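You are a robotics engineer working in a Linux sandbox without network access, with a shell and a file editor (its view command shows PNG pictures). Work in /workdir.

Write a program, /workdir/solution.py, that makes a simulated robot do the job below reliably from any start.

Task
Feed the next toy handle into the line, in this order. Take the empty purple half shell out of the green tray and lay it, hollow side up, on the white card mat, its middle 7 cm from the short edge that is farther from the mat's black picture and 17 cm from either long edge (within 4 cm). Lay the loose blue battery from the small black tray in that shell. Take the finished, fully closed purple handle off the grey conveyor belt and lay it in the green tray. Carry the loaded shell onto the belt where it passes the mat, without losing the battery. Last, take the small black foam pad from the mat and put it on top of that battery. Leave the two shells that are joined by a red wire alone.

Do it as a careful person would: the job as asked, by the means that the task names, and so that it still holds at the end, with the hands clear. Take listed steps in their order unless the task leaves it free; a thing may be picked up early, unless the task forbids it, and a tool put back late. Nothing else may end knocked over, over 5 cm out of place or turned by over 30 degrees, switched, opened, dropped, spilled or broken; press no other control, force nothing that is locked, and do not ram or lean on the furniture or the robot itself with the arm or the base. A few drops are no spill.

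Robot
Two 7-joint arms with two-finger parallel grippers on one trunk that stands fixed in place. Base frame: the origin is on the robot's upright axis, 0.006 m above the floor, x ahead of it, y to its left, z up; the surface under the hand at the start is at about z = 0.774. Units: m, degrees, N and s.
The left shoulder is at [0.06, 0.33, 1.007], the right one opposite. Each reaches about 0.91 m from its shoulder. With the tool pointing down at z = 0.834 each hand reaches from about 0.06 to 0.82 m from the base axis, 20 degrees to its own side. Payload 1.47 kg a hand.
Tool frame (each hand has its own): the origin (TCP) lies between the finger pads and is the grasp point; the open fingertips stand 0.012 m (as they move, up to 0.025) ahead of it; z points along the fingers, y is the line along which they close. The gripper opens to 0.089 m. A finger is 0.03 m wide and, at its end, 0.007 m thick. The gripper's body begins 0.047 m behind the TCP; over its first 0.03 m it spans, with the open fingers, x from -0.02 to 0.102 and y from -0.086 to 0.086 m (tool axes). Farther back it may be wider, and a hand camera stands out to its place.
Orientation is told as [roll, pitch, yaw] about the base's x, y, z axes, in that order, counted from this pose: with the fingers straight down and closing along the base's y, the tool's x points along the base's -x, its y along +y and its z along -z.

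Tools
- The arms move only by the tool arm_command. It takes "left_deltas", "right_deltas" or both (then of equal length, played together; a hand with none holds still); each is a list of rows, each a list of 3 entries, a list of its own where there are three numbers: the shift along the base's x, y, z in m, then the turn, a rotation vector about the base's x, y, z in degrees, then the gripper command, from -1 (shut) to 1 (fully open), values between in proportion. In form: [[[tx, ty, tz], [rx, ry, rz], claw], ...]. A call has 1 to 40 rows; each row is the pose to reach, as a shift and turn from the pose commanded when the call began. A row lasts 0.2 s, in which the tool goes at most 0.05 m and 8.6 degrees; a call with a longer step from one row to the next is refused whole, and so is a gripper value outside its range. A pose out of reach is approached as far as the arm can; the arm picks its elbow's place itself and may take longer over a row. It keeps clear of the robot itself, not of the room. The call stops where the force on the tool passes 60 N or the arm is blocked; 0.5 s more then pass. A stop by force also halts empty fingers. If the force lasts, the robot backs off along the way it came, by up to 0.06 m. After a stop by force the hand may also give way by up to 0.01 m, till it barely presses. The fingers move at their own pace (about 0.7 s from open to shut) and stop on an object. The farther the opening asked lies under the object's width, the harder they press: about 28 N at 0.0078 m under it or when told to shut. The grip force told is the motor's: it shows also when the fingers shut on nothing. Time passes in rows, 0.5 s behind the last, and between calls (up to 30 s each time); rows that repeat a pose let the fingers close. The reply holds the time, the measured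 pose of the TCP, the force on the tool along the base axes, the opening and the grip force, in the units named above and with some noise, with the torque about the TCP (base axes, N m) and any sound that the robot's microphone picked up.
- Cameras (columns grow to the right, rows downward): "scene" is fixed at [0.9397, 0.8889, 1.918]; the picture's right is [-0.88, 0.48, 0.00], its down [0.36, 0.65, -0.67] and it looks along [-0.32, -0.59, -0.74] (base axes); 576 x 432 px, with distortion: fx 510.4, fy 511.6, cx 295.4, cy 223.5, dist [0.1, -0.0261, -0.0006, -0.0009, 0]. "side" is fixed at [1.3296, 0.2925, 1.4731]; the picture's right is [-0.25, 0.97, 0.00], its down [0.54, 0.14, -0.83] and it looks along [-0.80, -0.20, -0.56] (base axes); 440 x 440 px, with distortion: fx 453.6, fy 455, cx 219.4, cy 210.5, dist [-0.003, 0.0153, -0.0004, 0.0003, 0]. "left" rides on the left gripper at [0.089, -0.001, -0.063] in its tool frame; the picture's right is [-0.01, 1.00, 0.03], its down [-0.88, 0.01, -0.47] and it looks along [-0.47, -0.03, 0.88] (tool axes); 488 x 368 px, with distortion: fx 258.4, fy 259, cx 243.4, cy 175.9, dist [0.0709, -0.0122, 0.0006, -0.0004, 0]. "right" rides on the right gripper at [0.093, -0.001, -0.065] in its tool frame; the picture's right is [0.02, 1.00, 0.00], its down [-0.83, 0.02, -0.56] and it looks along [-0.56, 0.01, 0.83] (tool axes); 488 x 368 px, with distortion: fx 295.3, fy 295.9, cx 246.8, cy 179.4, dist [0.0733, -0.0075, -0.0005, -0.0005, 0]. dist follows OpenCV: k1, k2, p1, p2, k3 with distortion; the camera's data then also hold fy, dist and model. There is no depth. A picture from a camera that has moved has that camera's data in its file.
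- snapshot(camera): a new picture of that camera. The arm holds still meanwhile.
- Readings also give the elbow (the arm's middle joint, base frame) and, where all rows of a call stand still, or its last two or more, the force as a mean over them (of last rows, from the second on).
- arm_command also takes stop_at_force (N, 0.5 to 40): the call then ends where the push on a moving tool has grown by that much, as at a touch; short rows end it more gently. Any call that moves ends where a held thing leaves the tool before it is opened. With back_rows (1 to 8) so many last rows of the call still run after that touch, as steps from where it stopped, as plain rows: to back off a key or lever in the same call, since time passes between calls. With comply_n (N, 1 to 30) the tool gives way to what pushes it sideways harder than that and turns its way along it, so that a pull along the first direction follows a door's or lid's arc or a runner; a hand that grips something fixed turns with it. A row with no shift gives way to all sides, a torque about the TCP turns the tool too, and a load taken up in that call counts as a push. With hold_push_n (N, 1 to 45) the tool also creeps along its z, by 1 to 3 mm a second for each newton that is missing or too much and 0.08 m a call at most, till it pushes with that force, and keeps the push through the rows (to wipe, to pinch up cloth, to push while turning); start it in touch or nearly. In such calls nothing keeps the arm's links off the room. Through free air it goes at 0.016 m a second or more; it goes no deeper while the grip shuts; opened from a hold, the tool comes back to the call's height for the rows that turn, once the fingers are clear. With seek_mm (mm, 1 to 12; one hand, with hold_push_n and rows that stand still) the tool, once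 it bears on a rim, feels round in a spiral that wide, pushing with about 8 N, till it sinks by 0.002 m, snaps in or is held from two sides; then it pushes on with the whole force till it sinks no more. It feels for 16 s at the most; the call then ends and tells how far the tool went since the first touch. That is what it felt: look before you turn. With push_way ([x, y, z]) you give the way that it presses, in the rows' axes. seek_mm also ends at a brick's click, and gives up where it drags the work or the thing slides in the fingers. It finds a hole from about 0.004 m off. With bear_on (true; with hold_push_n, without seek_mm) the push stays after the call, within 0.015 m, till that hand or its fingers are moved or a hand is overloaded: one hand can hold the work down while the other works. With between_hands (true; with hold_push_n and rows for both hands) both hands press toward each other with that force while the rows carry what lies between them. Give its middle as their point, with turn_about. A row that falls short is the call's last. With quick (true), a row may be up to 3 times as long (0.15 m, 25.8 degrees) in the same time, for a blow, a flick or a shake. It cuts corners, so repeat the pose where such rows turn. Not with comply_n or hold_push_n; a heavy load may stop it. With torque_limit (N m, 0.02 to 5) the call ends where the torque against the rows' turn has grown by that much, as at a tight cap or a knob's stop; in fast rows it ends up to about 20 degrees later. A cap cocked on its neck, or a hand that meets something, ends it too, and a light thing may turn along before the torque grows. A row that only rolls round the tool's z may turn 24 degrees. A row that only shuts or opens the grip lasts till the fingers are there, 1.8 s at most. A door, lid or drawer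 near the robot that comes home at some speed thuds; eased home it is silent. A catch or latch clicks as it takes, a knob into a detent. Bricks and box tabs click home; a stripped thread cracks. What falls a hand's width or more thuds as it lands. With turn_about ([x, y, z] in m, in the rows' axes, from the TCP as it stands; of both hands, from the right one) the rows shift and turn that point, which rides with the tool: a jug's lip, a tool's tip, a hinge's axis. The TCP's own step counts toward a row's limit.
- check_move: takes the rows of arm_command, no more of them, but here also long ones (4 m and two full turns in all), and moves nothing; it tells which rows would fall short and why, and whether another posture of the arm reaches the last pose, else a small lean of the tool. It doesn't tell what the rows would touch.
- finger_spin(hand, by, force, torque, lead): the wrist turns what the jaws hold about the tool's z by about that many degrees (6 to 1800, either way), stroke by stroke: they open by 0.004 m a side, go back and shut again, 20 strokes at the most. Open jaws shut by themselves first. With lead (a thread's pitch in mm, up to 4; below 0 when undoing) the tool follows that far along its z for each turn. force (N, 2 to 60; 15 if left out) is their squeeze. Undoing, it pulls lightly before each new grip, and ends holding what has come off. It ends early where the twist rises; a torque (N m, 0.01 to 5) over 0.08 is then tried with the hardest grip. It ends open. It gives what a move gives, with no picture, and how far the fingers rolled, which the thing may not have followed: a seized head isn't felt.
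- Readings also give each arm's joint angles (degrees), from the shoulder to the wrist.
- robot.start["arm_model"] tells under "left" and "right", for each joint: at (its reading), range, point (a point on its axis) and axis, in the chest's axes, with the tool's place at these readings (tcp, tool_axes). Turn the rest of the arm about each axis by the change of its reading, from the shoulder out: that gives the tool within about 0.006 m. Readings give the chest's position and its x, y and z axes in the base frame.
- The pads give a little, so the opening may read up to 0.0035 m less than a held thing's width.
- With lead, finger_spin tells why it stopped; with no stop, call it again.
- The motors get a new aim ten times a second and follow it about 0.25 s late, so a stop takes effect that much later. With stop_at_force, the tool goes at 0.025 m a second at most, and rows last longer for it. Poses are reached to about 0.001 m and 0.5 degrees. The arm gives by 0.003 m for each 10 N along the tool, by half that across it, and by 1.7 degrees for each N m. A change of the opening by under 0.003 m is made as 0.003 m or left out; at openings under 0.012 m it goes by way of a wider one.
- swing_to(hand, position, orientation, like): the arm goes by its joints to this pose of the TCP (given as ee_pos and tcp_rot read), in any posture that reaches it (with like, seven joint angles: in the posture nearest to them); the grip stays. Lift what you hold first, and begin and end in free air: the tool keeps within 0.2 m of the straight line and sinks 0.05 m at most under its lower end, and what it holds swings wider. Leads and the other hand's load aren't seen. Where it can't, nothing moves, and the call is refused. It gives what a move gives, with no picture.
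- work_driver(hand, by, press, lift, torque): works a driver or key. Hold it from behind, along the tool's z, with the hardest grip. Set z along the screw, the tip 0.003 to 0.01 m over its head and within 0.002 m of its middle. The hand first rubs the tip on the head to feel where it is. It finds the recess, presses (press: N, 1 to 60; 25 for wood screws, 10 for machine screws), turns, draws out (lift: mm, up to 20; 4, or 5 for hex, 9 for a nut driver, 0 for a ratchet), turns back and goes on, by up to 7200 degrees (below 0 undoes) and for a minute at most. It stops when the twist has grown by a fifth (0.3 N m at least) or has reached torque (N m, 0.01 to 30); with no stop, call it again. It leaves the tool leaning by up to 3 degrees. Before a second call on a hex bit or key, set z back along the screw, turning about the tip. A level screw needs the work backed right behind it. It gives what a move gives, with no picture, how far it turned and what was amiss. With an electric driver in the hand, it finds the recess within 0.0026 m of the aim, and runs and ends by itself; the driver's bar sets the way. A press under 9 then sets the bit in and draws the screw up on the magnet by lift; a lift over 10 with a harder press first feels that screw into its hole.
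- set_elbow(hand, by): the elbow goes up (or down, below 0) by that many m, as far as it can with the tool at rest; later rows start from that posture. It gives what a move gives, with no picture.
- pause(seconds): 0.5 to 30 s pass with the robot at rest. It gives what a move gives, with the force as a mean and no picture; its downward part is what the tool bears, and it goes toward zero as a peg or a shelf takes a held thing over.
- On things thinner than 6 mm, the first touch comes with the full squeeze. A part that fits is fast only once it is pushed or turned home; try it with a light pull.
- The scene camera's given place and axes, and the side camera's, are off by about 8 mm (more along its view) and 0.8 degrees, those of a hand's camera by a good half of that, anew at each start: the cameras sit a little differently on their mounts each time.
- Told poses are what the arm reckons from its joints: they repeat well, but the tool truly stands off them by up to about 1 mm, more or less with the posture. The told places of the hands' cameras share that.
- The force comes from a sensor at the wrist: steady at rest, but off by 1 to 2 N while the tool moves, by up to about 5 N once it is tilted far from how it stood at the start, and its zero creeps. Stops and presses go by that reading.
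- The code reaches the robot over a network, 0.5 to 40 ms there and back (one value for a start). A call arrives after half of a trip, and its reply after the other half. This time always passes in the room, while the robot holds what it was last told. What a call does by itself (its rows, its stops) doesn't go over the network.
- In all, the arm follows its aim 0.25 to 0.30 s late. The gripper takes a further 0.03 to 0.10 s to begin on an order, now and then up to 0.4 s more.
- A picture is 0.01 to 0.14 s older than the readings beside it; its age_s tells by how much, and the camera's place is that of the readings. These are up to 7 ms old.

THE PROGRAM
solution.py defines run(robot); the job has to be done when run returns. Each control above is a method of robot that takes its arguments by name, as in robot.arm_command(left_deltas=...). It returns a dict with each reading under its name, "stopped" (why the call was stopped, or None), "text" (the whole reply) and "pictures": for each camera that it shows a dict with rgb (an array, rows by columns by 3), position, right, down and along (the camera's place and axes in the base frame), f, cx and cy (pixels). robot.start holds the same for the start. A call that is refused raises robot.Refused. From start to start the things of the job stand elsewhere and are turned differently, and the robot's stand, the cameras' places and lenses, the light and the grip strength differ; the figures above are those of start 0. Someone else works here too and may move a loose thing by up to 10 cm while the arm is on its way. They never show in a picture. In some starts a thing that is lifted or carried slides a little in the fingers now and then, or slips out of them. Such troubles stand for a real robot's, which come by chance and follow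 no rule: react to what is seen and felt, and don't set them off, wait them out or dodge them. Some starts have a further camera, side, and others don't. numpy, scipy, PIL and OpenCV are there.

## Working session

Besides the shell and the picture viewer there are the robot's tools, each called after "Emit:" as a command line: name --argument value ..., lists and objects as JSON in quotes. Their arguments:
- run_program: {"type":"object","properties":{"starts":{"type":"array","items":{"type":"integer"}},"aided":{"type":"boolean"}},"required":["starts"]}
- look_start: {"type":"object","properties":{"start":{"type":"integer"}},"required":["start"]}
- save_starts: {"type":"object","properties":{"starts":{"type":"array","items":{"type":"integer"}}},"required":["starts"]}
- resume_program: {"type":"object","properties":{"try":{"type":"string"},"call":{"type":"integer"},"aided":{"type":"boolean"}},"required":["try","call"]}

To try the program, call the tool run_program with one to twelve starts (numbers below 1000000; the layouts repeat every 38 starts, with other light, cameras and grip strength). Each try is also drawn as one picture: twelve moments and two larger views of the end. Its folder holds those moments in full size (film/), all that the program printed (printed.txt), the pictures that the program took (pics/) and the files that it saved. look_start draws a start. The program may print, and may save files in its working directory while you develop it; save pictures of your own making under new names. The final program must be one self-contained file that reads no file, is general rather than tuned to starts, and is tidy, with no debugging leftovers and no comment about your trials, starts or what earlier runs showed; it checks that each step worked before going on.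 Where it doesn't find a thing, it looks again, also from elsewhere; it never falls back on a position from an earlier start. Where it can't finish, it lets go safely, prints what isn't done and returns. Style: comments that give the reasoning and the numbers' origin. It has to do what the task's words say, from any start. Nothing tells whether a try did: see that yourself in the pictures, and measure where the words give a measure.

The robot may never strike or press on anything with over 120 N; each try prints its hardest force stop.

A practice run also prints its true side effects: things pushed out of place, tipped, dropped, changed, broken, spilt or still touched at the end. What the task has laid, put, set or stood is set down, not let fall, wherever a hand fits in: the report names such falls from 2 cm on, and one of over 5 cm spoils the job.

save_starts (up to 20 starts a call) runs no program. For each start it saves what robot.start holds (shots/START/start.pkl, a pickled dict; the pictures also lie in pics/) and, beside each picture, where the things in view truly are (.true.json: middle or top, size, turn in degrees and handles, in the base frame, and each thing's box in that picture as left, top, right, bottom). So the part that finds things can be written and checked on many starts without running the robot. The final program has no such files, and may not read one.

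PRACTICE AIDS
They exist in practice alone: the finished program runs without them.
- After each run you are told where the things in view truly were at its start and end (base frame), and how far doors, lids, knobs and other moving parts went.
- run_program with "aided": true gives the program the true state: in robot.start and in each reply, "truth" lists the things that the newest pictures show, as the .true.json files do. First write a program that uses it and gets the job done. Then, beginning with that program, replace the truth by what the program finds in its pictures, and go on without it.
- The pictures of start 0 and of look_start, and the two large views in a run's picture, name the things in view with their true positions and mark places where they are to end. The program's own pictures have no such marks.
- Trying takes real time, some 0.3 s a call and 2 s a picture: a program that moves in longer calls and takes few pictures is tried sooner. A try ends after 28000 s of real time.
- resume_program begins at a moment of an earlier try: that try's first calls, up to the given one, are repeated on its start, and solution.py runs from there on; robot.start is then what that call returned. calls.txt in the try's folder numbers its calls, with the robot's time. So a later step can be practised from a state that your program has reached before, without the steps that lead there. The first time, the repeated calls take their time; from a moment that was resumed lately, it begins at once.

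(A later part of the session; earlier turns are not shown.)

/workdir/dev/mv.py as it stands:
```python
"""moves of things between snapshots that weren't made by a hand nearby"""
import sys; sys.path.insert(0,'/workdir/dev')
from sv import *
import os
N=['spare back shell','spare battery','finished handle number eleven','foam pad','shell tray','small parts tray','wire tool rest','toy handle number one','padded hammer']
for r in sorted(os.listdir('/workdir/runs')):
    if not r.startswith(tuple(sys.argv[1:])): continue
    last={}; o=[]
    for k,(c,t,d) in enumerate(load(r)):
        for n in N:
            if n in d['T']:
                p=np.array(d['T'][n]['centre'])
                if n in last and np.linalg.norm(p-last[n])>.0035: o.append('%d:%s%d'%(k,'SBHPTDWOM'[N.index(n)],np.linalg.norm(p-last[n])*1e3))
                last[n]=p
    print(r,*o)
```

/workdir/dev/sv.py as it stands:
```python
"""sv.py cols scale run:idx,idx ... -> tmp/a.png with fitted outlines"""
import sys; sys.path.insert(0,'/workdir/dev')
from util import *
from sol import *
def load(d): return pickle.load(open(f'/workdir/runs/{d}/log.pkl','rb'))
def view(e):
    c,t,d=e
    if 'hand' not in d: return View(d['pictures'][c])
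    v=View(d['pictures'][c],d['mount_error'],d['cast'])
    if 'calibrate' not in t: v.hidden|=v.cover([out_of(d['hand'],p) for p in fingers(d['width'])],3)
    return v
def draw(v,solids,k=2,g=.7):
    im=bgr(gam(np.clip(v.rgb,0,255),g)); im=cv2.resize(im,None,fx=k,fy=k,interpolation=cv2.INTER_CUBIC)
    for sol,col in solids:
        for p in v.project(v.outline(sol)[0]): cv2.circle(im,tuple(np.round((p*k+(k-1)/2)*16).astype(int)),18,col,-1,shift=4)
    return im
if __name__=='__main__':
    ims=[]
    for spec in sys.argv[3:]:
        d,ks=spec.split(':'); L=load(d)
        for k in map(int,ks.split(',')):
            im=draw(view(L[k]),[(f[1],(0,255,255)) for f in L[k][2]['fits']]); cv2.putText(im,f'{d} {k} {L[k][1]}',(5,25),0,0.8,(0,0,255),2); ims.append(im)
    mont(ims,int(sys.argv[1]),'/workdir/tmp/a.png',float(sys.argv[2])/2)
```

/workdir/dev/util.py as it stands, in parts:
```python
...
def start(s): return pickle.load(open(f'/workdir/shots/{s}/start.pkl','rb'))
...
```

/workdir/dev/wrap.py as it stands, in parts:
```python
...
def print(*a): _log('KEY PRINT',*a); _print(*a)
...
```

Emit:
run_program --starts '[1005,2006,2007,2008,2009,2010,2011,2012]' --aided true

```text
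start 1005: the program ran to its end; ended at 277 s after 180 calls; force stops 0; side effects: none; picture: runs/020_start1005/film.png
truly, at the start (base frame, m): spare back shell middle [0.357, -0.384, 0.78], turned 89.0 degrees; card mat top [0.401, 0.212, 0.772], turned -91.0 degrees; spare battery middle [0.382, -0.093, 0.78], turned -91.0 degrees; finished handle number eleven middle [0.744, 0.065, 0.787], turned -48.0 degrees; shell tray top [0.373, -0.326, 0.773], turned 89.0 degrees; conveyor belt top [0.723, 0.151, 0.77], turned -93.0 degrees; foam pad middle [0.448, 0.303, 0.778]; start button middle [0.394, -0.489, 0.838], slid to -0.0 (shut 0.0, open 0.004); stop button middle [0.392, -0.529, 0.838], slid to -0.0 (shut 0.0, open 0.004); reset button middle [0.442, -0.567, 0.838], slid to -0.0 (shut 0.0, open 0.004); shell tray middle [0.373, -0.326, 0.793], turned 89.0 degrees; toy handle number one power button middle [0.424, 0.138, 0.795], slid to -0.0 (shut 0.0, open 0.001); toy handle number one mode button middle [0.409, 0.138, 0.795], slid to -0.0 (shut 0.0, open 0.001); toy handle number one plus button middle [0.395, 0.137, 0.794], slid to -0.0 (shut 0.0, open 0.001); toy handle number one minus button middle [0.382, 0.137, 0.794], slid to -0.0 (shut 0.0, open 0.001); speed dial middle [0.39, -0.584, 0.844], turned to 0.0 degrees (shut -90.0, open 90.0)
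truly, at the end (base frame, m): spare back shell middle [0.722, 0.208, 0.777], turned -1.0 degrees; card mat top [0.401, 0.212, 0.772], turned -91.0 degrees; spare battery middle [0.722, 0.219, 0.779], turned 179.0 degrees; finished handle number eleven middle [0.378, -0.326, 0.79], turned -91.0 degrees; shell tray top [0.373, -0.326, 0.773], turned 89.0 degrees; conveyor belt top [0.723, 0.151, 0.77], turned -93.0 degrees; foam pad middle [0.719, 0.222, 0.792]; direction switch middle [0.387, -0.634, 0.844], turned to -30.0 degrees (shut -30.0, open 30.0); main switch middle [0.385, -0.684, 0.844], turned to 45.0 degrees (shut -45.0, open 45.0); speed dial middle [0.39, -0.584, 0.844], turned to 0.0 degrees (shut -90.0, open 90.0); emergency stop knob middle [0.436, -0.681, 0.854], slid to 0.0 (shut 0.0, open 0.008); stop button middle [0.392, -0.529, 0.838], slid to -0.0 (shut 0.0, open 0.004); crumpled wad of tape middle [0.285, 0.49, 0.824], turned -21.0 degrees; reset button middle [0.442, -0.567, 0.838], slid to -0.0 (shut 0.0, open 0.004); round parts dish middle [0.43, 0.725, 0.829], turned -93.0 degrees; start button middle [0.394, -0.489, 0.838], slid to -0.0 (shut 0.0, open 0.004)
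truly, parts that move: start button slides from 0 (shut) to 4 (open) mm: -0 at the start, -0 to -0 on the way, -0 at the end; stop button slides from 0 (shut) to 4 (open) mm: -0 at the start, -0 to -0 on the way, -0 at the end; reset button slides from 0 (shut) to 4 (open) mm: -0 at the start, -0 to -0 on the way, -0 at the end; toy handle number one power button slides from 0 (shut) to 1 (open) mm: -0 at the start, -0 to -0 on the way, -0 at the end; toy handle number one mode button slides from 0 (shut) to 1 (open) mm: -0 at the start, -0 to -0 on the way, -0 at the end; toy handle number one plus button slides from 0 (shut) to 1 (open) mm: -0 at the start, -0 to -0 on the way, -0 at the end; toy handle number one minus button slides from 0 (shut) to 1 (open) mm: -0 at the start, -0 to -0 on the way, -0 at the end; speed dial turns from -90 (shut) to 90 (open) degrees: 0 at the start, 0 to 0 on the way, 0 at the end
All steps are done.

start 2006: the program ran to its end; ended at 615 s after 400 calls; force stops 0; side effects: none; picture: runs/020_start2006/film.png
truly, at the start (base frame, m): spare back shell middle [0.317, -0.17, 0.799], turned -83.0 degrees; card mat top [0.353, 0.324, 0.791], turned -83.0 degrees; spare battery middle [0.381, 0.015, 0.798], turned 100.0 degrees; finished handle number eleven middle [0.703, 0.218, 0.805], turned -59.0 degrees; shell tray top [0.31, -0.23, 0.791], turned -83.0 degrees; conveyor belt top [0.682, 0.309, 0.788], turned -85.0 degrees; foam pad middle [0.388, 0.421, 0.797]; toy handle number one power button middle [0.387, 0.254, 0.814], slid to -0.0 (shut 0.0, open 0.001); toy handle number one mode button middle [0.372, 0.251, 0.813], slid to -0.0 (shut 0.0, open 0.001); toy handle number one plus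 button middle [0.359, 0.249, 0.813], slid to -0.0 (shut 0.0, open 0.001); toy handle number one minus button middle [0.346, 0.247, 0.812], slid to -0.0 (shut 0.0, open 0.001); front shell middle [0.365, 0.25, 0.802], turned -80.0 degrees; battery middle [0.375, 0.297, 0.802], turned -76.0 degrees; battery lead middle [0.339, 0.268, 0.801]; toy handle number one middle [0.364, 0.294, 0.798], turned -76.0 degrees; wire tool rest middle [0.43, -0.068, 0.816], turned -81.0 degrees
truly, at the end (base frame, m): spare back shell middle [0.678, 0.318, 0.796], turned 7.0 degrees; card mat top [0.353, 0.324, 0.791], turned -83.0 degrees; spare battery middle [0.677, 0.329, 0.798], turned -173.0 degrees; finished handle number eleven middle [0.314, -0.229, 0.808], turned -83.0 degrees; shell tray top [0.31, -0.23, 0.791], turned -83.0 degrees; conveyor belt top [0.682, 0.309, 0.788], turned -85.0 degrees; foam pad middle [0.64, 0.333, 0.796]; crumpled wad of tape middle [0.199, 0.582, 0.842], turned -13.0 degrees; foam tray middle [0.324, 0.715, 0.815], turned -81.0 degrees; round parts dish middle [0.309, 0.836, 0.848], turned -85.0 degrees; main switch middle [0.466, -0.565, 0.862], turned to 45.0 degrees (shut -45.0, open 45.0); flat strip of tape middle [0.203, 0.554, 0.791], turned -100.0 degrees; direction switch middle [0.461, -0.515, 0.862], turned to -30.0 degrees (shut -30.0, open 30.0); emergency stop knob middle [0.516, -0.555, 0.873], slid to 0.0 (shut 0.0, open 0.008); speed dial middle [0.456, -0.466, 0.862], turned to 0.0 degrees (shut -90.0, open 90.0); padded hammer middle [0.382, 0.521, 0.808], turned 5.0 degrees
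truly, parts that move: toy handle number one power button slides from 0 (shut) to 1 (open) mm: -0 at the start, -0 to -0 on the way, -0 at the end; toy handle number one mode button slides from 0 (shut) to 1 (open) mm: -0 at the start, -0 to -0 on the way, -0 at the end; toy handle number one plus button slides from 0 (shut) to 1 (open) mm: -0 at the start, -0 to -0 on the way, -0 at the end; toy handle number one minus button slides from 0 (shut) to 1 (open) mm: -0 at the start, -0 to -0 on the way, -0 at the end; start button slides from 0 (shut) to 4 (open) mm: -0 at the start, -0 to -0 on the way, -0 at the end; stop button slides from 0 (shut) to 4 (open) mm: -0 at the start, -0 to -0 on the way, -0 at the end; reset button slides from 0 (shut) to 4 (open) mm: -0 at the start, -0 to -0 on the way, -0 at the end; speed dial turns from -90 (shut) to 90 (open) degrees: 0 at the start, 0 to 0 on the way, 0 at the end
Trying again: the pad slipped out of the fingers
Trying again: the pad is nowhere to be seen
Trying again: the pad is nowhere to be seen
Trying again: the pad is nowhere to be seen
Trying again: the pad is nowhere to be seen
Trying again: the pad is nowhere to be seen
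Trying again: the pad is nowhere to be seen
Not done: put the foam pad on the battery

start 2007: the program ran to its end; ended at 275 s after 179 calls; force stops 0; side effects: none; picture: runs/020_start2007/film.png
truly, at the start (base frame, m): spare back shell middle [0.42, -0.251, 0.783], turned -93.0 degrees; card mat top [0.462, 0.258, 0.775], turned -92.0 degrees; spare battery middle [0.446, -0.049, 0.782], turned 104.0 degrees; finished handle number eleven middle [0.791, 0.092, 0.789], turned -66.0 degrees; shell tray top [0.403, -0.309, 0.775], turned -93.0 degrees; conveyor belt top [0.783, 0.188, 0.772], turned -94.0 degrees; foam pad middle [0.512, 0.347, 0.781]; toy handle number one plus button middle [0.455, 0.183, 0.797], slid to -0.0 (shut 0.0, open 0.001); toy handle number one minus button middle [0.442, 0.183, 0.796], slid to -0.0 (shut 0.0, open 0.001); toy handle number one mode button middle [0.468, 0.183, 0.797], slid to -0.0 (shut 0.0, open 0.001); toy handle number one power button middle [0.484, 0.183, 0.798], slid to -0.0 (shut 0.0, open 0.001); front shell middle [0.461, 0.183, 0.786], turned -89.0 degrees; battery lead middle [0.439, 0.205, 0.785]; battery middle [0.479, 0.228, 0.786], turned -85.0 degrees; toy handle number one middle [0.467, 0.227, 0.782], turned -85.0 degrees; crumpled wad of tape middle [0.335, 0.011, 0.776], turned -132.0 degrees
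truly, at the end (base frame, m): spare back shell middle [0.734, 0.247, 0.78], turned -3.0 degrees; card mat top [0.462, 0.258, 0.775], turned -92.0 degrees; spare battery middle [0.735, 0.258, 0.782], turned 177.0 degrees; finished handle number eleven middle [0.408, -0.31, 0.792], turned -93.0 degrees; shell tray top [0.403, -0.309, 0.775], turned -93.0 degrees; conveyor belt top [0.783, 0.188, 0.772], turned -94.0 degrees; foam pad middle [0.734, 0.261, 0.794]; main switch middle [0.423, -0.637, 0.846], turned to 45.0 degrees (shut -45.0, open 45.0); direction switch middle [0.426, -0.588, 0.846], turned to -30.0 degrees (shut -30.0, open 30.0); crumpled wad of tape middle [0.354, 0.539, 0.826], turned -22.0 degrees; emergency stop knob middle [0.474, -0.636, 0.857], slid to 0.0 (shut 0.0, open 0.008); speed dial middle [0.43, -0.538, 0.846], turned to 0.0 degrees (shut -90.0, open 90.0); stop button middle [0.434, -0.483, 0.841], slid to -0.0 (shut 0.0, open 0.004); flat strip of tape middle [0.353, 0.51, 0.775], turned -109.0 degrees; reset button middle [0.483, -0.522, 0.841], slid to -0.0 (shut 0.0, open 0.004); start button middle [0.437, -0.443, 0.841], slid to -0.0 (shut 0.0, open 0.004)
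truly, parts that move: toy handle number one plus button slides from 0 (shut) to 1 (open) mm: -0 at the start, -0 to -0 on the way, -0 at the end; toy handle number one minus button slides from 0 (shut) to 1 (open) mm: -0 at the start, -0 to -0 on the way, -0 at the end; toy handle number one mode button slides from 0 (shut) to 1 (open) mm: -0 at the start, -0 to -0 on the way, -0 at the end; toy handle number one power button slides from 0 (shut) to 1 (open) mm: -0 at the start, -0 to -0 on the way, -0 at the end; start button slides from 0 (shut) to 4 (open) mm: -0 at the start, -0 to -0 on the way, -0 at the end; stop button slides from 0 (shut) to 4 (open) mm: -0 at the start, -0 to -0 on the way, -0 at the end; main switch turns from -45 (shut) to 45 (open) degrees: 45 at the start, 45 to 45 on the way, 45 at the end; direction switch turns from -30 (shut) to 30 (open) degrees: -30 at the start, -30 to -30 on the way, -30 at the end
All steps are done.

start 2008: the program ran to its end; ended at 279 s after 184 calls; force stops 0; side effects: none; picture: runs/020_start2008/film.png
truly, at the start (base frame, m): spare back shell middle [0.518, -0.268, 0.787], turned -90.0 degrees; card mat top [0.514, 0.212, 0.779], turned -94.0 degrees; spare battery middle [0.492, -0.099, 0.787], turned 119.0 degrees; finished handle number eleven middle [0.85, 0.049, 0.794], turned -67.0 degrees; shell tray top [0.504, -0.327, 0.78], turned -90.0 degrees; conveyor belt top [0.834, 0.134, 0.777], turned -96.0 degrees; foam pad middle [0.567, 0.3, 0.785]; shell tray middle [0.504, -0.327, 0.8], turned -90.0 degrees; wire tool rest middle [0.515, -0.186, 0.805], turned -94.0 degrees; start button middle [0.472, -0.488, 0.845], slid to -0.0 (shut 0.0, open 0.004);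 stop button middle [0.468, -0.528, 0.845], slid to -0.0 (shut 0.0, open 0.004); toy handle number one minus button middle [0.492, 0.138, 0.801], slid to -0.0 (shut 0.0, open 0.001); small parts tray middle [0.508, -0.104, 0.787], turned -92.0 degrees; toy handle number one plus button middle [0.505, 0.138, 0.801], slid to -0.0 (shut 0.0, open 0.001); toy handle number one mode button middle [0.519, 0.137, 0.802], slid to -0.0 (shut 0.0, open 0.001); battery lead middle [0.49, 0.16, 0.789]
truly, at the end (base frame, m): spare back shell middle [0.822, 0.242, 0.784], turned -94.0 degrees; card mat top [0.514, 0.212, 0.779], turned -94.0 degrees; spare battery middle [0.832, 0.241, 0.786], turned 86.0 degrees; finished handle number eleven middle [0.507, -0.325, 0.797], turned -90.0 degrees; shell tray top [0.504, -0.325, 0.78], turned -90.0 degrees; conveyor belt top [0.834, 0.134, 0.777], turned -96.0 degrees; foam pad middle [0.839, 0.242, 0.799]; main switch middle [0.453, -0.682, 0.851], turned to 45.0 degrees (shut -45.0, open 45.0); direction switch middle [0.458, -0.632, 0.851], turned to -30.0 degrees (shut -30.0, open 30.0); speed dial middle [0.463, -0.582, 0.851], turned to 0.0 degrees (shut -90.0, open 90.0); emergency stop knob middle [0.504, -0.682, 0.861], slid to 0.0 (shut 0.0, open 0.008); crumpled wad of tape middle [0.413, 0.495, 0.831], turned -24.0 degrees; stop button middle [0.468, -0.528, 0.845], slid to -0.0 (shut 0.0, open 0.004); reset button middle [0.516, -0.567, 0.845], slid to -0.0 (shut 0.0, open 0.004); start button middle [0.472, -0.488, 0.845], slid to -0.0 (shut 0.0, open 0.004); flat strip of tape middle [0.412, 0.467, 0.78], turned -111.0 degrees
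truly, parts that move: start button slides from 0 (shut) to 4 (open) mm: -0 at the start, -0 to -0 on the way, -0 at the end; stop button slides from 0 (shut) to 4 (open) mm: -0 at the start, -0 to -0 on the way, -0 at the end; toy handle number one minus button slides from 0 (shut) to 1 (open) mm: -0 at the start, -0 to -0 on the way, -0 at the end; toy handle number one plus button slides from 0 (shut) to 1 (open) mm: -0 at the start, -0 to -0 on the way, -0 at the end; toy handle number one mode button slides from 0 (shut) to 1 (open) mm: -0 at the start, -0 to -0 on the way, -0 at the end; reset button slides from 0 (shut) to 4 (open) mm: -0 at the start, -0 to -0 on the way, -0 at the end; speed dial turns from -90 (shut) to 90 (open) degrees: 0 at the start, 0 to 0 on the way, 0 at the end; main switch turns from -45 (shut) to 45 (open) degrees: 45 at the start, 45 to 45 on the way, 45 at the end
All steps are done.

start 2009: the program ran to its end; ended at 277 s after 180 calls; force stops 0; side effects: none; picture: runs/020_start2009/film.png
truly, at the start (base frame, m): spare back shell middle [0.349, -0.348, 0.799], turned 88.0 degrees; card mat top [0.426, 0.268, 0.791], turned -91.0 degrees; spare battery middle [0.407, -0.04, 0.798], turned -76.0 degrees; finished handle number eleven middle [0.762, 0.114, 0.805], turned -59.0 degrees; shell tray top [0.365, -0.29, 0.791], turned 88.0 degrees; conveyor belt top [0.748, 0.204, 0.788], turned -93.0 degrees; foam pad middle [0.474, 0.359, 0.796]; toy handle number one power button middle [0.448, 0.194, 0.814], slid to -0.0 (shut 0.0, open 0.001); toy handle number one mode button middle [0.433, 0.194, 0.813], slid to -0.0 (shut 0.0, open 0.001); toy handle number one plus button middle [0.42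, 0.193, 0.812], slid to -0.0 (shut 0.0, open 0.001); wire tool rest middle [0.45, -0.134, 0.816], turned -98.0 degrees; toy handle number one minus button middle [0.406, 0.193, 0.812], slid to -0.0 (shut 0.0, open 0.001); front shell middle [0.426, 0.193, 0.802], turned -88.0 degrees; battery lead middle [0.404, 0.215, 0.801]; battery middle [0.443, 0.238, 0.802], turned -84.0 degrees; toy handle number one middle [0.431, 0.237, 0.798], turned -84.0 degrees
truly, at the end (base frame, m): spare back shell middle [0.729, 0.261, 0.796], turned 179.0 degrees; card mat top [0.426, 0.268, 0.791], turned -91.0 degrees; spare battery middle [0.729, 0.25, 0.798], turned -1.0 degrees; finished handle number eleven middle [0.345, -0.29, 0.808], turned -92.0 degrees; shell tray top [0.365, -0.29, 0.791], turned 88.0 degrees; conveyor belt top [0.748, 0.204, 0.788], turned -93.0 degrees; foam pad middle [0.731, 0.247, 0.81]; main switch middle [0.401, -0.628, 0.862], turned to 45.0 degrees (shut -45.0, open 45.0); crumpled wad of tape middle [0.312, 0.547, 0.842], turned -21.0 degrees; direction switch middle [0.404, -0.578, 0.862], turned to -30.0 degrees (shut -30.0, open 30.0); emergency stop knob middle [0.452, -0.626, 0.872], slid to 0.0 (shut 0.0, open 0.008); speed dial middle [0.407, -0.528, 0.862], turned to 0.0 degrees (shut -90.0, open 90.0); flat strip of tape middle [0.312, 0.519, 0.791], turned -108.0 degrees; stop button middle [0.41, -0.473, 0.857], slid to -0.0 (shut 0.0, open 0.004); reset button middle [0.459, -0.511, 0.857], slid to -0.0 (shut 0.0, open 0.004); foam tray middle [0.457, 0.659, 0.815], turned -90.0 degrees
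truly, parts that move: toy handle number one power button slides from 0 (shut) to 1 (open) mm: -0 at the start, -0 to -0 on the way, -0 at the end; toy handle number one mode button slides from 0 (shut) to 1 (open) mm: -0 at the start, -0 to -0 on the way, -0 at the end; toy handle number one plus button slides from 0 (shut) to 1 (open) mm: -0 at the start, -0 to -0 on the way, -0 at the end; toy handle number one minus button slides from 0 (shut) to 1 (open) mm: -0 at the start, -0 to -0 on the way, -0 at the end; start button slides from 0 (shut) to 4 (open) mm: -0 at the start, -0 to -0 on the way, -0 at the end; stop button slides from 0 (shut) to 4 (open) mm: -0 at the start, -0 to -0 on the way, -0 at the end; reset button slides from 0 (shut) to 4 (open) mm: -0 at the start, -0 to -0 on the way, -0 at the end; main switch turns from -45 (shut) to 45 (open) degrees: 45 at the start, 45 to 45 on the way, 45 at the end
All steps are done.

start 2010: the program ran to its end; ended at 344 s after 232 calls; force stops 0; side effects: none; picture: runs/020_start2010/film.png
truly, at the start (base frame, m): spare back shell middle [0.491, -0.221, 0.794], turned -91.0 degrees; card mat top [0.386, 0.275, 0.786], turned -82.0 degrees; spare battery middle [0.412, -0.031, 0.793], turned -60.0 degrees; finished handle number eleven middle [0.74, 0.159, 0.8], turned -60.0 degrees; shell tray top [0.476, -0.279, 0.786], turned -91.0 degrees; conveyor belt top [0.714, 0.261, 0.783], turned -84.0 degrees; foam pad middle [0.42, 0.372, 0.792]; wire tool rest middle [0.468, -0.124, 0.811], turned -78.0 degrees; toy handle number one power button middle [0.42, 0.205, 0.809], slid to -0.0 (shut 0.0, open 0.001); toy handle number one mode button middle [0.405, 0.202,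 0.808], slid to -0.0 (shut 0.0, open 0.001); toy handle number one plus button middle [0.392, 0.2, 0.808], slid to -0.0 (shut 0.0, open 0.001); small parts tray middle [0.435, -0.038, 0.793], turned -83.0 degrees; toy handle number one minus button middle [0.379, 0.197, 0.807], slid to -0.0 (shut 0.0, open 0.001); front shell middle [0.398, 0.201, 0.797], turned -79.0 degrees; battery middle [0.408, 0.248, 0.797], turned -75.0 degrees; battery lead middle [0.372, 0.219, 0.796]
truly, at the end (base frame, m): spare back shell middle [0.415, 0.088, 0.793], turned -82.0 degrees; card mat top [0.386, 0.275, 0.786], turned -82.0 degrees; spare battery middle [0.426, 0.09, 0.795], turned -82.0 degrees; finished handle number eleven middle [0.742, 0.167, 0.8], turned -60.0 degrees; shell tray top [0.476, -0.279, 0.786], turned -91.0 degrees; conveyor belt top [0.714, 0.261, 0.783], turned -84.0 degrees; foam pad middle [0.42, 0.372, 0.792]; crumpled wad of tape middle [0.231, 0.533, 0.837], turned -12.0 degrees; round parts dish middle [0.34, 0.787, 0.843], turned -84.0 degrees; foam tray middle [0.356, 0.666, 0.81], turned -81.0 degrees; direction switch middle [0.496, -0.564, 0.857], turned to -30.0 degrees (shut -30.0, open 30.0); flat strip of tape middle [0.235, 0.505, 0.786], turned -99.0 degrees; speed dial middle [0.491, -0.514, 0.857], turned to 0.0 degrees (shut -90.0, open 90.0); stop button middle [0.486, -0.46, 0.852], slid to -0.0 (shut 0.0, open 0.004); reset button middle [0.54, -0.49, 0.852], slid to -0.0 (shut 0.0, open 0.004); start button middle [0.482, -0.42, 0.852], slid to -0.0 (shut 0.0, open 0.004)
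truly, parts that move: toy handle number one power button slides from 0 (shut) to 1 (open) mm: -0 at the start, -0 to -0 on the way, -0 at the end; toy handle number one mode button slides from 0 (shut) to 1 (open) mm: -0 at the start, -0 to -0 on the way, -0 at the end; toy handle number one plus button slides from 0 (shut) to 1 (open) mm: -0 at the start, -0 to -0 on the way, -0 at the end; toy handle number one minus button slides from 0 (shut) to 1 (open) mm: -0 at the start, -0 to -0 on the way, -0 at the end; start button slides from 0 (shut) to 4 (open) mm: -0 at the start, -0 to -0 on the way, -0 at the end; stop button slides from 0 (shut) to 4 (open) mm: -0 at the start, -0 to -0 on the way, -0 at the end; direction switch turns from -30 (shut) to 30 (open) degrees: -30 at the start, -30 to -30 on the way, -30 at the end; speed dial turns from -90 (shut) to 90 (open) degrees: 0 at the start, 0 to 0 on the way, 0 at the end
Trying again: the left arm was held up
Trying again: the left arm was held up
Trying again: the left arm was held up
Trying again: the left arm was held up
Trying again: the left arm was held up
Trying again: the left arm was held up
Trying again: the left arm was held up
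Not done: lay the finished handle in the green tray; carry the loaded shell onto the belt; put the foam pad on the battery

start 2011: the program ran to its end; ended at 379 s after 235 calls; force stops 0; side effects: none; picture: runs/020_start2011/film.png
truly, at the start (base frame, m): spare back shell middle [0.365, -0.327, 0.786], turned 99.0 degrees; card mat top [0.415, 0.307, 0.778], turned -84.0 degrees; spare battery middle [0.439, -0.015, 0.785], turned 73.0 degrees; finished handle number eleven middle [0.776, 0.202, 0.792], turned -69.0 degrees; shell tray top [0.37, -0.267, 0.778], turned 99.0 degrees; conveyor belt top [0.743, 0.287, 0.775], turned -85.0 degrees; foam pad middle [0.451, 0.403, 0.784]; toy handle number one mode button middle [0.432, 0.234, 0.8], slid to -0.0 (shut 0.0, open 0.001); toy handle number one plus button middle [0.419, 0.232, 0.8], slid to -0.0 (shut 0.0, open 0.001); toy handle number one power button middle [0.447, 0.236, 0.801], slid to -0.0 (shut 0.0, open 0.001); toy handle number one minus button middle [0.406, 0.23, 0.799], slid to -0.0 (shut 0.0, open 0.001); front shell middle [0.425, 0.233, 0.789], turned -81.0 degrees; wire tool rest middle [0.484, -0.093, 0.803], turned -75.0 degrees; battery lead middle [0.4, 0.251, 0.788]; battery middle [0.436, 0.28, 0.789], turned -77.0 degrees; toy handle number one middle [0.425, 0.277, 0.785], turned -77.0 degrees
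truly, at the end (base frame, m): spare back shell middle [0.439, 0.117, 0.785], turned -84.0 degrees; card mat top [0.415, 0.307, 0.778], turned -84.0 degrees; spare battery middle [0.449, 0.119, 0.787], turned -84.0 degrees; finished handle number eleven middle [0.777, 0.201, 0.792], turned -69.0 degrees; shell tray top [0.37, -0.267, 0.778], turned 99.0 degrees; conveyor belt top [0.743, 0.287, 0.775], turned -85.0 degrees; foam pad middle [0.451, 0.403, 0.784]; crumpled wad of tape middle [0.265, 0.567, 0.829], turned -13.0 degrees; foam tray middle [0.392, 0.698, 0.802], turned -82.0 degrees; flat strip of tape middle [0.268, 0.539, 0.778], turned -100.0 degrees; round parts dish middle [0.379, 0.82, 0.835], turned -85.0 degrees; main switch middle [0.513, -0.584, 0.849], turned to 45.0 degrees (shut -45.0, open 45.0); direction switch middle [0.509, -0.534, 0.849], turned to -30.0 degrees (shut -30.0, open 30.0); speed dial middle [0.505, -0.484, 0.849], turned to 0.0 degrees (shut -90.0, open 90.0); emergency stop knob middle [0.563, -0.575, 0.86], slid to 0.0 (shut 0.0, open 0.008); stop button middle [0.501, -0.429, 0.844], slid to -0.0 (shut 0.0, open 0.004)
truly, parts that move: toy handle number one mode button slides from 0 (shut) to 1 (open) mm: -0 at the start, -0 to -0 on the way, -0 at the end; toy handle number one plus button slides from 0 (shut) to 1 (open) mm: -0 at the start, -0 to -0 on the way, -0 at the end; toy handle number one power button slides from 0 (shut) to 1 (open) mm: -0 at the start, -0 to -0 on the way, -0 at the end; toy handle number one minus button slides from 0 (shut) to 1 (open) mm: -0 at the start, -0 to -0 on the way, -0 at the end; start button slides from 0 (shut) to 4 (open) mm: -0 at the start, -0 to -0 on the way, -0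 at the end; stop button slides from 0 (shut) to 4 (open) mm: -0 at the start, -0 to -0 on the way, -0 at the end; speed dial turns from -90 (shut) to 90 (open) degrees: 0 at the start, 0 to 0 on the way, 0 at the end; main switch turns from -45 (shut) to 45 (open) degrees: 45 at the start, 45 to 45 on the way, 45 at the end
Trying again: the left arm was held up
Trying again: the left arm was held up
Trying again: the left arm was held up
Trying again: the left arm was held up
Trying again: the left arm was held up
Trying again: the left arm was held up
Trying again: the left arm was held up
Not done: lay the finished handle in the green tray; carry the loaded shell onto the belt; put the foam pad on the battery

start 2012: the program ran to its end; ended at 287 s after 192 calls; force stops 0; side effects: none; picture: runs/020_start2012/film.png
truly, at the start (base frame, m): spare back shell middle [0.333, -0.238, 0.784], turned -85.0 degrees; card mat top [0.399, 0.266, 0.776], turned -89.0 degrees; spare battery middle [0.395, -0.038, 0.783], turned 88.0 degrees; finished handle number eleven middle [0.749, 0.123, 0.79], turned -57.0 degrees; shell tray top [0.324, -0.297, 0.776], turned -85.0 degrees; conveyor belt top [0.723, 0.215, 0.773], turned -91.0 degrees; foam pad middle [0.444, 0.358, 0.781]; toy handle number one power button middle [0.425, 0.193, 0.799], slid to -0.0 (shut 0.0, open 0.001); toy handle number one mode button middle [0.409, 0.192, 0.798], slid to -0.0 (shut 0.0, open 0.001); toy handle number one plus button middle [0.396, 0.191, 0.797], slid to -0.0 (shut 0.0, open 0.001); toy handle number one minus button middle [0.383, 0.19, 0.797], slid to -0.0 (shut 0.0, open 0.001); front shell middle [0.402, 0.191, 0.787], turned -86.0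 degrees; wire tool rest middle [0.434, -0.14, 0.801], turned -91.0 degrees; battery middle [0.417, 0.237, 0.787], turned -82.0 degrees; battery lead middle [0.379, 0.212, 0.786]; toy handle number one middle [0.406, 0.235, 0.783], turned -82.0 degrees
truly, at the end (base frame, m): spare back shell middle [0.722, 0.223, 0.781], turned 2.0 degrees; card mat top [0.399, 0.266, 0.776], turned -89.0 degrees; spare battery middle [0.721, 0.233, 0.782], turned 2.0 degrees; finished handle number eleven middle [0.328, -0.296, 0.793], turned -85.0 degrees; shell tray top [0.324, -0.296, 0.776], turned -85.0 degrees; conveyor belt top [0.723, 0.215, 0.773], turned -91.0 degrees; foam pad middle [0.72, 0.237, 0.795]; main switch middle [0.413, -0.63, 0.847], turned to 45.0 degrees (shut -45.0, open 45.0); crumpled wad of tape middle [0.274, 0.539, 0.827], turned -19.0 degrees; direction switch middle [0.413, -0.58, 0.847], turned to -30.0 degrees (shut -30.0, open 30.0); emergency stop knob middle [0.464, -0.626, 0.857], slid to 0.0 (shut 0.0, open 0.008); speed dial middle [0.414, -0.53, 0.847], turned to 0.0 degrees (shut -90.0, open 90.0); round parts dish middle [0.411, 0.78, 0.832], turned -91.0 degrees; foam tray middle [0.413, 0.658, 0.8], turned -88.0 degrees; stop button middle [0.415, -0.475, 0.842], slid to -0.0 (shut 0.0, open 0.004); flat strip of tape middle [0.275, 0.511, 0.776], turned -106.0 degrees
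truly, parts that move: toy handle number one power button slides from 0 (shut) to 1 (open) mm: -0 at the start, -0 to -0 on the way, -0 at the end; toy handle number one mode button slides from 0 (shut) to 1 (open) mm: -0 at the start, -0 to -0 on the way, -0 at the end; toy handle number one plus button slides from 0 (shut) to 1 (open) mm: -0 at the start, -0 to -0 on the way, -0 at the end; toy handle number one minus button slides from 0 (shut) to 1 (open) mm: -0 at the start, -0 to -0 on the way, -0 at the end; start button slides from 0 (shut) to 4 (open) mm: -0 at the start, -0 to -0 on the way, -0 at the end; reset button slides from 0 (shut) to 4 (open) mm: -0 at the start, -0 to -0 on the way, -0 at the end; main switch turns from -45 (shut) to 45 (open) degrees: 45 at the start, 45 to 45 on the way, 45 at the end; emergency stop knob slides from 0 (shut) to 8 (open) mm: 0 at the start, 0 to 0 on the way, 0 at the end
All steps are done.
```

```bash
cd /workdir; dev/key; python3 dev/mv.py 020 | cut -c1-200
```

```text
== 020_start1005: survey:T@63 shell_to_:T@109 battery_t:T@150 handle_to:T@188 shell_to_:T@235 pad_to_ba:T@271 <lambda>:T@276 
264:KEY END shell [-56  -4  16] 2 bat [11  0 -7] 5 pad [14  3  6] None handle [ -2   0 -25]
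== 020_start2006: survey:T@64 shell_to_:T@119 battery_t:T@161 handle_to:T@189 shell_to_:T@235 pad_to_ba:F@613 <lambda>:T@613 
241:KEY PRINT Trying again: the pad slipped out of the fingers
296:KEY PRINT Trying again: the pad is nowhere to be seen
348:KEY PRINT Trying again: the pad is nowhere to be seen
418:KEY PRINT Trying again: the pad is nowhere to be seen
470:KEY PRINT Trying again: the pad is nowhere to be seen
540:KEY PRINT Trying again: the pad is nowhere to be seen
602:KEY PRINT Trying again: the pad is nowhere to be seen
605:KEY PRINT Not done: put the foam pad on the battery
== 020_start2007: survey:T@64 shell_to_:T@109 battery_t:T@151 handle_to:T@189 shell_to_:T@234 pad_to_ba:T@269 <lambda>:T@274 
264:KEY END shell [-55 -53  17] 2 bat [11  0 -7] 20 pad [14  1  5] None handle [  2  -1 -26]
== 020_start2008: survey:T@63 shell_to_:T@110 battery_t:T@154 handle_to:T@185 shell_to_:T@235 pad_to_ba:T@272 <lambda>:T@278 
268:KEY END shell [-106  -24   16] 2 bat [10  0 -7] 18 pad [17  1  6] None handle [  0   0 -25]
== 020_start2009: survey:T@64 shell_to_:T@111 battery_t:T@152 handle_to:T@189 shell_to_:T@235 pad_to_ba:T@272 <lambda>:T@277 
268:KEY END shell [-56 -22  17] 2 bat [11  0 -7] 2 pad [14  2  5] None handle [ 23   1 -26]
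== 020_start2010: survey:T@63 shell_to_:T@107 battery_t:T@148 handle_to:F@338 <lambda>:T@344 
169:  left hand out of reach, approached as far as the arm canrow 9 (row 9: joint 1 at its end (1 is at the shoulder); short by 0.006 m and 1.0 degrees)
170:KEY PRINT Trying again: the left arm was held up
190:  left hand out of reach, approached as far as the arm canrow 10 (row 10: joint 1 at its end (1 is at the shoulder); short by 0.025 m and 3.0 degrees)
191:KEY PRINT Trying again: the left arm was held up
212:  left hand out of reach, approached as far as the arm canrow 10 (row 10: joint 1 at its end (1 is at the shoulder); short by 0.015 m and 1.0 degrees)
213:KEY PRINT Trying again: the left arm was held up
234:  left hand out of reach, approached as far as the arm canrow 11 (row 11: joint 1 at its end (1 is at the shoulder); short by 0.022 m and 3.0 degrees)
235:KEY PRINT Trying again: the left arm was held up
== 020_start2011: survey:T@65 shell_to_:T@123 battery_t:T@163 handle_to:F@373 <lambda>:T@379 
164:  left hand out of reach, approached as far as the arm canrow 14 (row 14: joint 1 at its end (1 is at the shoulder); short by 0.024 m and 0.0 degrees)
165:KEY PRINT Trying again: the left arm was held up
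186:  left hand out of reach, approached as far as the arm canrow 18 (row 18: joint 1 at its end (1 is at the shoulder); short by 0.01 m and 3.0 degrees)
187:KEY PRINT Trying again: the left arm was held up
208:  left hand out of reach, approached as far as the arm canrow 13 (row 13: joint 1 at its end (1 is at the shoulder); short by 0.03 m and 1.0 degrees)
209:KEY PRINT Trying again: the left arm was held up
230:  left hand out of reach, approached as far as the arm canrow 15 (row 15: joint 1 at its end (1 is at the shoulder); short by 0.011 m and 1.0 degrees)
231:KEY PRINT Trying again: the left arm was held up
== 020_start2012: survey:T@61 shell_to_:T@115 battery_t:T@169 handle_to:T@199 shell_to_:T@245 pad_to_ba:T@281 <lambda>:T@286 
282:KEY END shell [-8 -1 17] 2 bat [10  1 -8] 115 pad [14  2  5] None handle [  1   0 -26]
020_start1005 12:S54 14:S354 18:B15 20:B142 21:B53 25:H541 26:H77 29:S371 29:B386 34:P287 35:P39
020_start2006 12:S54 14:S364 18:B6 20:B142 21:B55 25:H599 26:H82 29:S349 29:B344 34:P266
020_start2007 12:S54 14:S376 18:B14 20:B144 21:B54 25:H561 26:H82 29:S329 29:B327 34:P242 35:P40
020_start2008 12:S53 14:S343 18:B4 20:B139 21:B53 25:H513 26:H82 29:S385 29:B385 34:P284 35:P40
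020_start2009 12:S54 14:S379 18:B4 20:B135 21:B54 25:H586 26:H81 29:S356 29:B359 34:P286 35:P40
020_start2010 12:S54 14:S370 18:B10 20:B144 21:B54 27:H7
020_start2011 13:S54 15:S399 19:B145 20:B54
020_start2012 12:S54 14:S374 18:B7 22:B138 23:B53 27:H599 28:H82 31:S350 31:B344 36:P305 37:P41
```

```bash
cd /workdir; dev/lg 020_start2006 232,266 140; for s in 2010 2011; do echo; sed -n '/KEY STEP battery/,$p' runs/020_start$s/log.txt | grep '^  [lr] ' | head -17 | sed -E 's/ F \[[^]]*\]//; s/, / /g; s/ +/ /g; s/\b0\././g' | cut -c1-130; done; python3 - <<'EOF'
import pickle
s=pickle.load(open('shots/0/start.pkl','rb')); m=s['arm_model']['left']
print({k:(v if k!='joints' else [(j['range'],j['point']) for j in v]) for k,v in m.items()})
print([j['range'] for j in s['arm_model']['right']['joints']])
EOF
```

```text
 l 248.0 n 13 [.3877 .4219 .901] [115 0 0] w .0888 .1 F [-.5 .1 -.1] 
 l 249.0 n 2 [.3882 .4211 .8636] [115 0 0] w .0888 .2 F [-.3 .3 -.1] 
snap 33 left pad_to_battery/bring/take/hover
 block 1 .26 [.389 .42 ] .23 [.407 .386] .16 [.376 .382]
 l 250.4 n 2 [.3881 .4212 .8636] [115 0 0] w .04 .1 F [-.4 .1 -.3] 
 l 251.4 n 2 [.3883 .4218 .8591] [115 0 0] w .04 .0 F [-.4 .2 -.1] 
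 l 254.0 n 10 [.3881 .4217 .8186] [115 0 0] w .04 .1 F [-.4 .0 -.2] T 
 l 255.4 n 2 [.388 .4217 .8186] [115 0 0] w .0091 2.5 F [-.3 .2 .1] 
 l 257.3 n 4 [.3882 .4217 .8608] [115 0 0] w .0048 7.4 F [-.5 .1 -.2] 
KEY PRINT Trying again: the pad slipped out of the fingers
 l 258.5 n 3 [.3879 .4219 .901] [115 0 0] w .0048 7.7 F [-.4 .0 -.4] 
 l 262.0 n 15 [.6892 .3279 .9896] [7 0 0] w .0048 6.9 F [-.2 .0 -.4] 
 l 263.6 n 2 [.6891 .3281 .9898] [7 0 0] w .0888 .0 F [-.6 .0 -.4] 
snap 34 left pad_to_battery/pad_on_shell/find/look
 search shell .83 [.679 .319] .28 [.667 .405] .28 [.694 .233]
 fit shell q .82 [.6788 .319 .8055] [97.8 -2.5 .1] err [ 1.3 -.9 .2] .8
 block 1
 fit pad q .00 [.6772 .3307 .811 ] [97.8 -2.5 .1] err [-34.2 14.9 15. ] 77.8
 fit pad q .37 [.6422 .3319 .8109] [23.2 -.3 1.3] err [-1.7 1.8 14.9] 3.3
 fit pad q .36 [.7076 .3136 .811 ] [95.3 -. -.9] err [-57. 41.3 15. ] 75.3
 fit pad q .33 [.7048 .3422 .811 ] [96.1 . -.8] err [-64.1 13.5 15. ] 76.2
 LIES pad_on_shell False
 l 266.6 n 11 [.3875 .4352 .9257] [-65 0 0] w .0888 .1 F [-.5 -.3 -.3] 
snap 35 left pad_to_battery/find/look
 l 269.8 n 13 [.3714 .4202 .9186] [25 0 0] w .0888 .0 F [-.4 .2 -.1] 
snap 36 left pad_to_battery/find/spot_pad/look
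 block 2 .22 [.401 .377] .18 [.31 .364] .17 [.409 .389]
 l 271.7 n 5 [.4028 .4291 .9985] [0 0 0] w .0888 .1 F [-.5 .3 -.3] 
snap 37 left pad_to_battery/find/wide_views/look
 block 1 .28 [.312 .364] .26 [.403 .375] .25 [.126 .278]
 l 274.1 n 6 [.4025 .2289 .9992] [0 0 0] w .0888 .1 F [-.6 .1 -.2] 
snap 38 left pad_to_battery/find/wide_views/look
 block 1 .37 [.312 .355] .25 [.402 .366] .23 [.378 .372]
 l 276.5 n 6 [.2972 .359 .9254] [10 0 0] w .0888 .1 F [-.3 .2 -.3] 
snap 39 left pad_to_battery/find/look

 r 152.3 n 14 [.6948 .1017 .9601] [ 30 -30 0] w .0889 .1 q [ 29 41 8 71 -12 38 11] 
 r 154.9 n 10 [.4205 -.1142 1.0471] [0 0 0] w .0889 .1 q [ 26 -12 4 116 1 75 30] 
 r 158.5 n 15 [.2803 -.6496 1.0473] [0 0 0] w .0889 .0 q [ 9 -32 -51 120 -24 82 -33] 
 l 163.1 n 19 [.7349 .1554 .8952] [ 30 -15 0] w .0885 .1 q [ 170 -51 -134 70 -51 68 70] 
 l 164.2 n 2 [.7345 .1551 .8608] [ 30 -15 0] w .0885 .1 q [ 170 -53 -134 72 -53 65 72] 
 l 165.4 n 2 [.7345 .155 .8608] [ 30 -15 0] w .0695 .1 q [ 170 -53 -134 72 -53 65 72] 
 l 166.4 n 2 [.7346 .1556 .8564] [ 30 -15 0] w .0695 .1 q [ 170 -53 -135 72 -53 64 72] 
 l 168.9 n 10 [.7347 .1549 .8157] [ 30 -15 0] w .0695 .1 q [ 169 -58 -133 73 -58 62 75] T 
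 l 170.2 n 2 [.7348 .1549 .8159] [ 30 -15 0] w .0353 25.2 q [ 169 -58 -133 73 -58 62 75] 
 l 171.8 n 5 [.7348 .1552 .8959] [ 30 -15 0] w .0353 26.4 q [ 168 -53 -129 69 -55 70 72] 
 l 174.4 n 18 [.6001 -.0692 .8994] [ 7 -15 0] w .0353 26.0 q [175 -75 -88 77 -91 92 80] KEY left hand out of reach approached as f
 l 176.9 n 10 [.7335 .1564 .8955] [ 30 -15 0] w .0353 25.8 q [159 -75 -91 68 -91 92 77] 
 l 178.1 n 3 [.7336 .1563 .8351] [ 30 -15 0] w .0353 26.3 q [158 -80 -93 72 -95 88 80] 
 l 180.8 n 13 [.7344 .1567 .8155] [ 30 -15 0] w .0353 25.6 q [158 -82 -94 72 -96 86 80] T TOUCH
 l 181.9 n 2 [.7344 .1567 .8154] [ 30 -15 0] w .0502 .1 q [158 -82 -94 72 -96 86 80] 
 l 183.5 n 5 [.7341 .1562 .8456] [ 30 -15 0] w .0502 .0 q [158 -79 -93 71 -94 88 79] 
 l 184.8 n 4 [.7338 .1565 .8958] [ 30 -15 0] w .0502 .1 q [159 -75 -91 68 -91 92 77] 

 r 167.8 n 17 [.7019 .1709 .935] [ 20 -45 0] w .0887 .1 q [ 72 65 -57 66 53 29 -1] 
 r 170.6 n 11 [.4195 -.0793 1.0463] [0 0 0] w .0887 .1 q [ 129 32 -112 111 30 84 10] 
 r 174.6 n 16 [.2792 -.6502 1.0459] [0 0 0] w .0887 .1 q [ 93 20 -153 122 9 77 -64] 
 l 178.9 n 19 [.7685 .1993 .8883] [ 21 -15 0] w .0887 .0 q [ 165 -57 -129 64 -55 68 56] 
 l 179.9 n 2 [.7686 .2005 .8528] [ 21 -15 0] w .0887 .1 q [ 165 -59 -130 66 -57 64 58] 
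 l 181.1 n 2 [.7687 .2004 .8532] [ 21 -15 0] w .0695 .1 q [ 165 -59 -130 66 -57 64 58] 
 l 182.1 n 2 [.7688 .1989 .8488] [ 21 -15 0] w .0695 .0 q [ 165 -60 -130 66 -57 64 58] 
 l 184.7 n 10 [.7692 .199 .8082] [ 21 -15 0] w .0695 .1 q [ 165 -63 -131 67 -60 61 60] T 
 l 186.0 n 2 [.7693 .1987 .8083] [ 21 -15 0] w .0352 21.9 q [ 165 -63 -131 67 -60 61 60] 
 l 187.6 n 5 [.7684 .1987 .8881] [ 21 -15 0] w .0352 22.3 q [ 166 -57 -129 64 -55 68 56] 
 l 191.0 n 21 [.5169 -.0934 .8907] [ 14 -15 0] w .0352 21.8 q [175 -71 -90 89 -86 93 98] KEY left hand out of reach approached as 
 l 194.3 n 14 [.7693 .1993 .888] [ 21 -15 0] w .0352 22.0 q [158 -76 -94 62 -89 86 61] 
 l 195.6 n 3 [.7693 .1988 .8283] [ 21 -15 0] w .0352 21.3 q [157 -80 -97 65 -91 81 63] 
 l 198.5 n 13 [.7694 .199 .808] [ 21 -15 0] w .0352 21.6 q [157 -82 -96 65 -94 81 64] T TOUCH
 l 199.7 n 2 [.7695 .199 .8081] [ 21 -15 0] w .05 .0 q [157 -82 -96 65 -94 81 64] 
 l 201.3 n 5 [.7694 .1983 .8382] [ 21 -15 0] w .05 .1 q [157 -80 -95 65 -92 83 63] 
 l 202.6 n 4 [.7689 .1989 .8885] [ 21 -15 0] w .05 .0 q [158 -76 -93 62 -89 87 61] 
{'at': [44.09, -21.56, -9.02, 115.67, -3.24, 85.61, -144.07], 'range': [[-175.0, 175.0], [-116.0, 118.0], [-175.0, 175.0], [-3.0, 181.0], [-175.0, 175.0], [-95.0, 178.0], [-175.0, 175.0]], 'point': [[0.06, 0.33, 0.0], [0.06, 0.33, 0.0], [-0.0173, 0.4049, 0.2725], [0.023, 0.3773, 0.2916], [0.3069, 0.177, 0.3427], [0.3069, 0.177, 0.3427], [0.3684, 0.1322, 0.2458]], 'axis': [[0.0, 0.0, -1.0], [0.6958, 0.7182, 0.0], [0.2639, -0.2557, -0.93], [0.5825, 0.8108, -0.0576], [-0.8073, 0.5853, 0.0759], [0.5869, 0.8097, -0.0013], [0.0002, 0.0014, 1.0]], 'slides': [False, False, False, False, False, False, False], 'tcp': [0.3684, 0.132, 0.096], 'tool_axes': [[-1.0, 0.0001, 0.0002], [0.0001, 1.0, -0.0014], [-0.0002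, -0.0014, -1.0]]}Traceback (most recent call last):
  File "<stdin>", line 4, in <module>
KeyError: 'joints'
```

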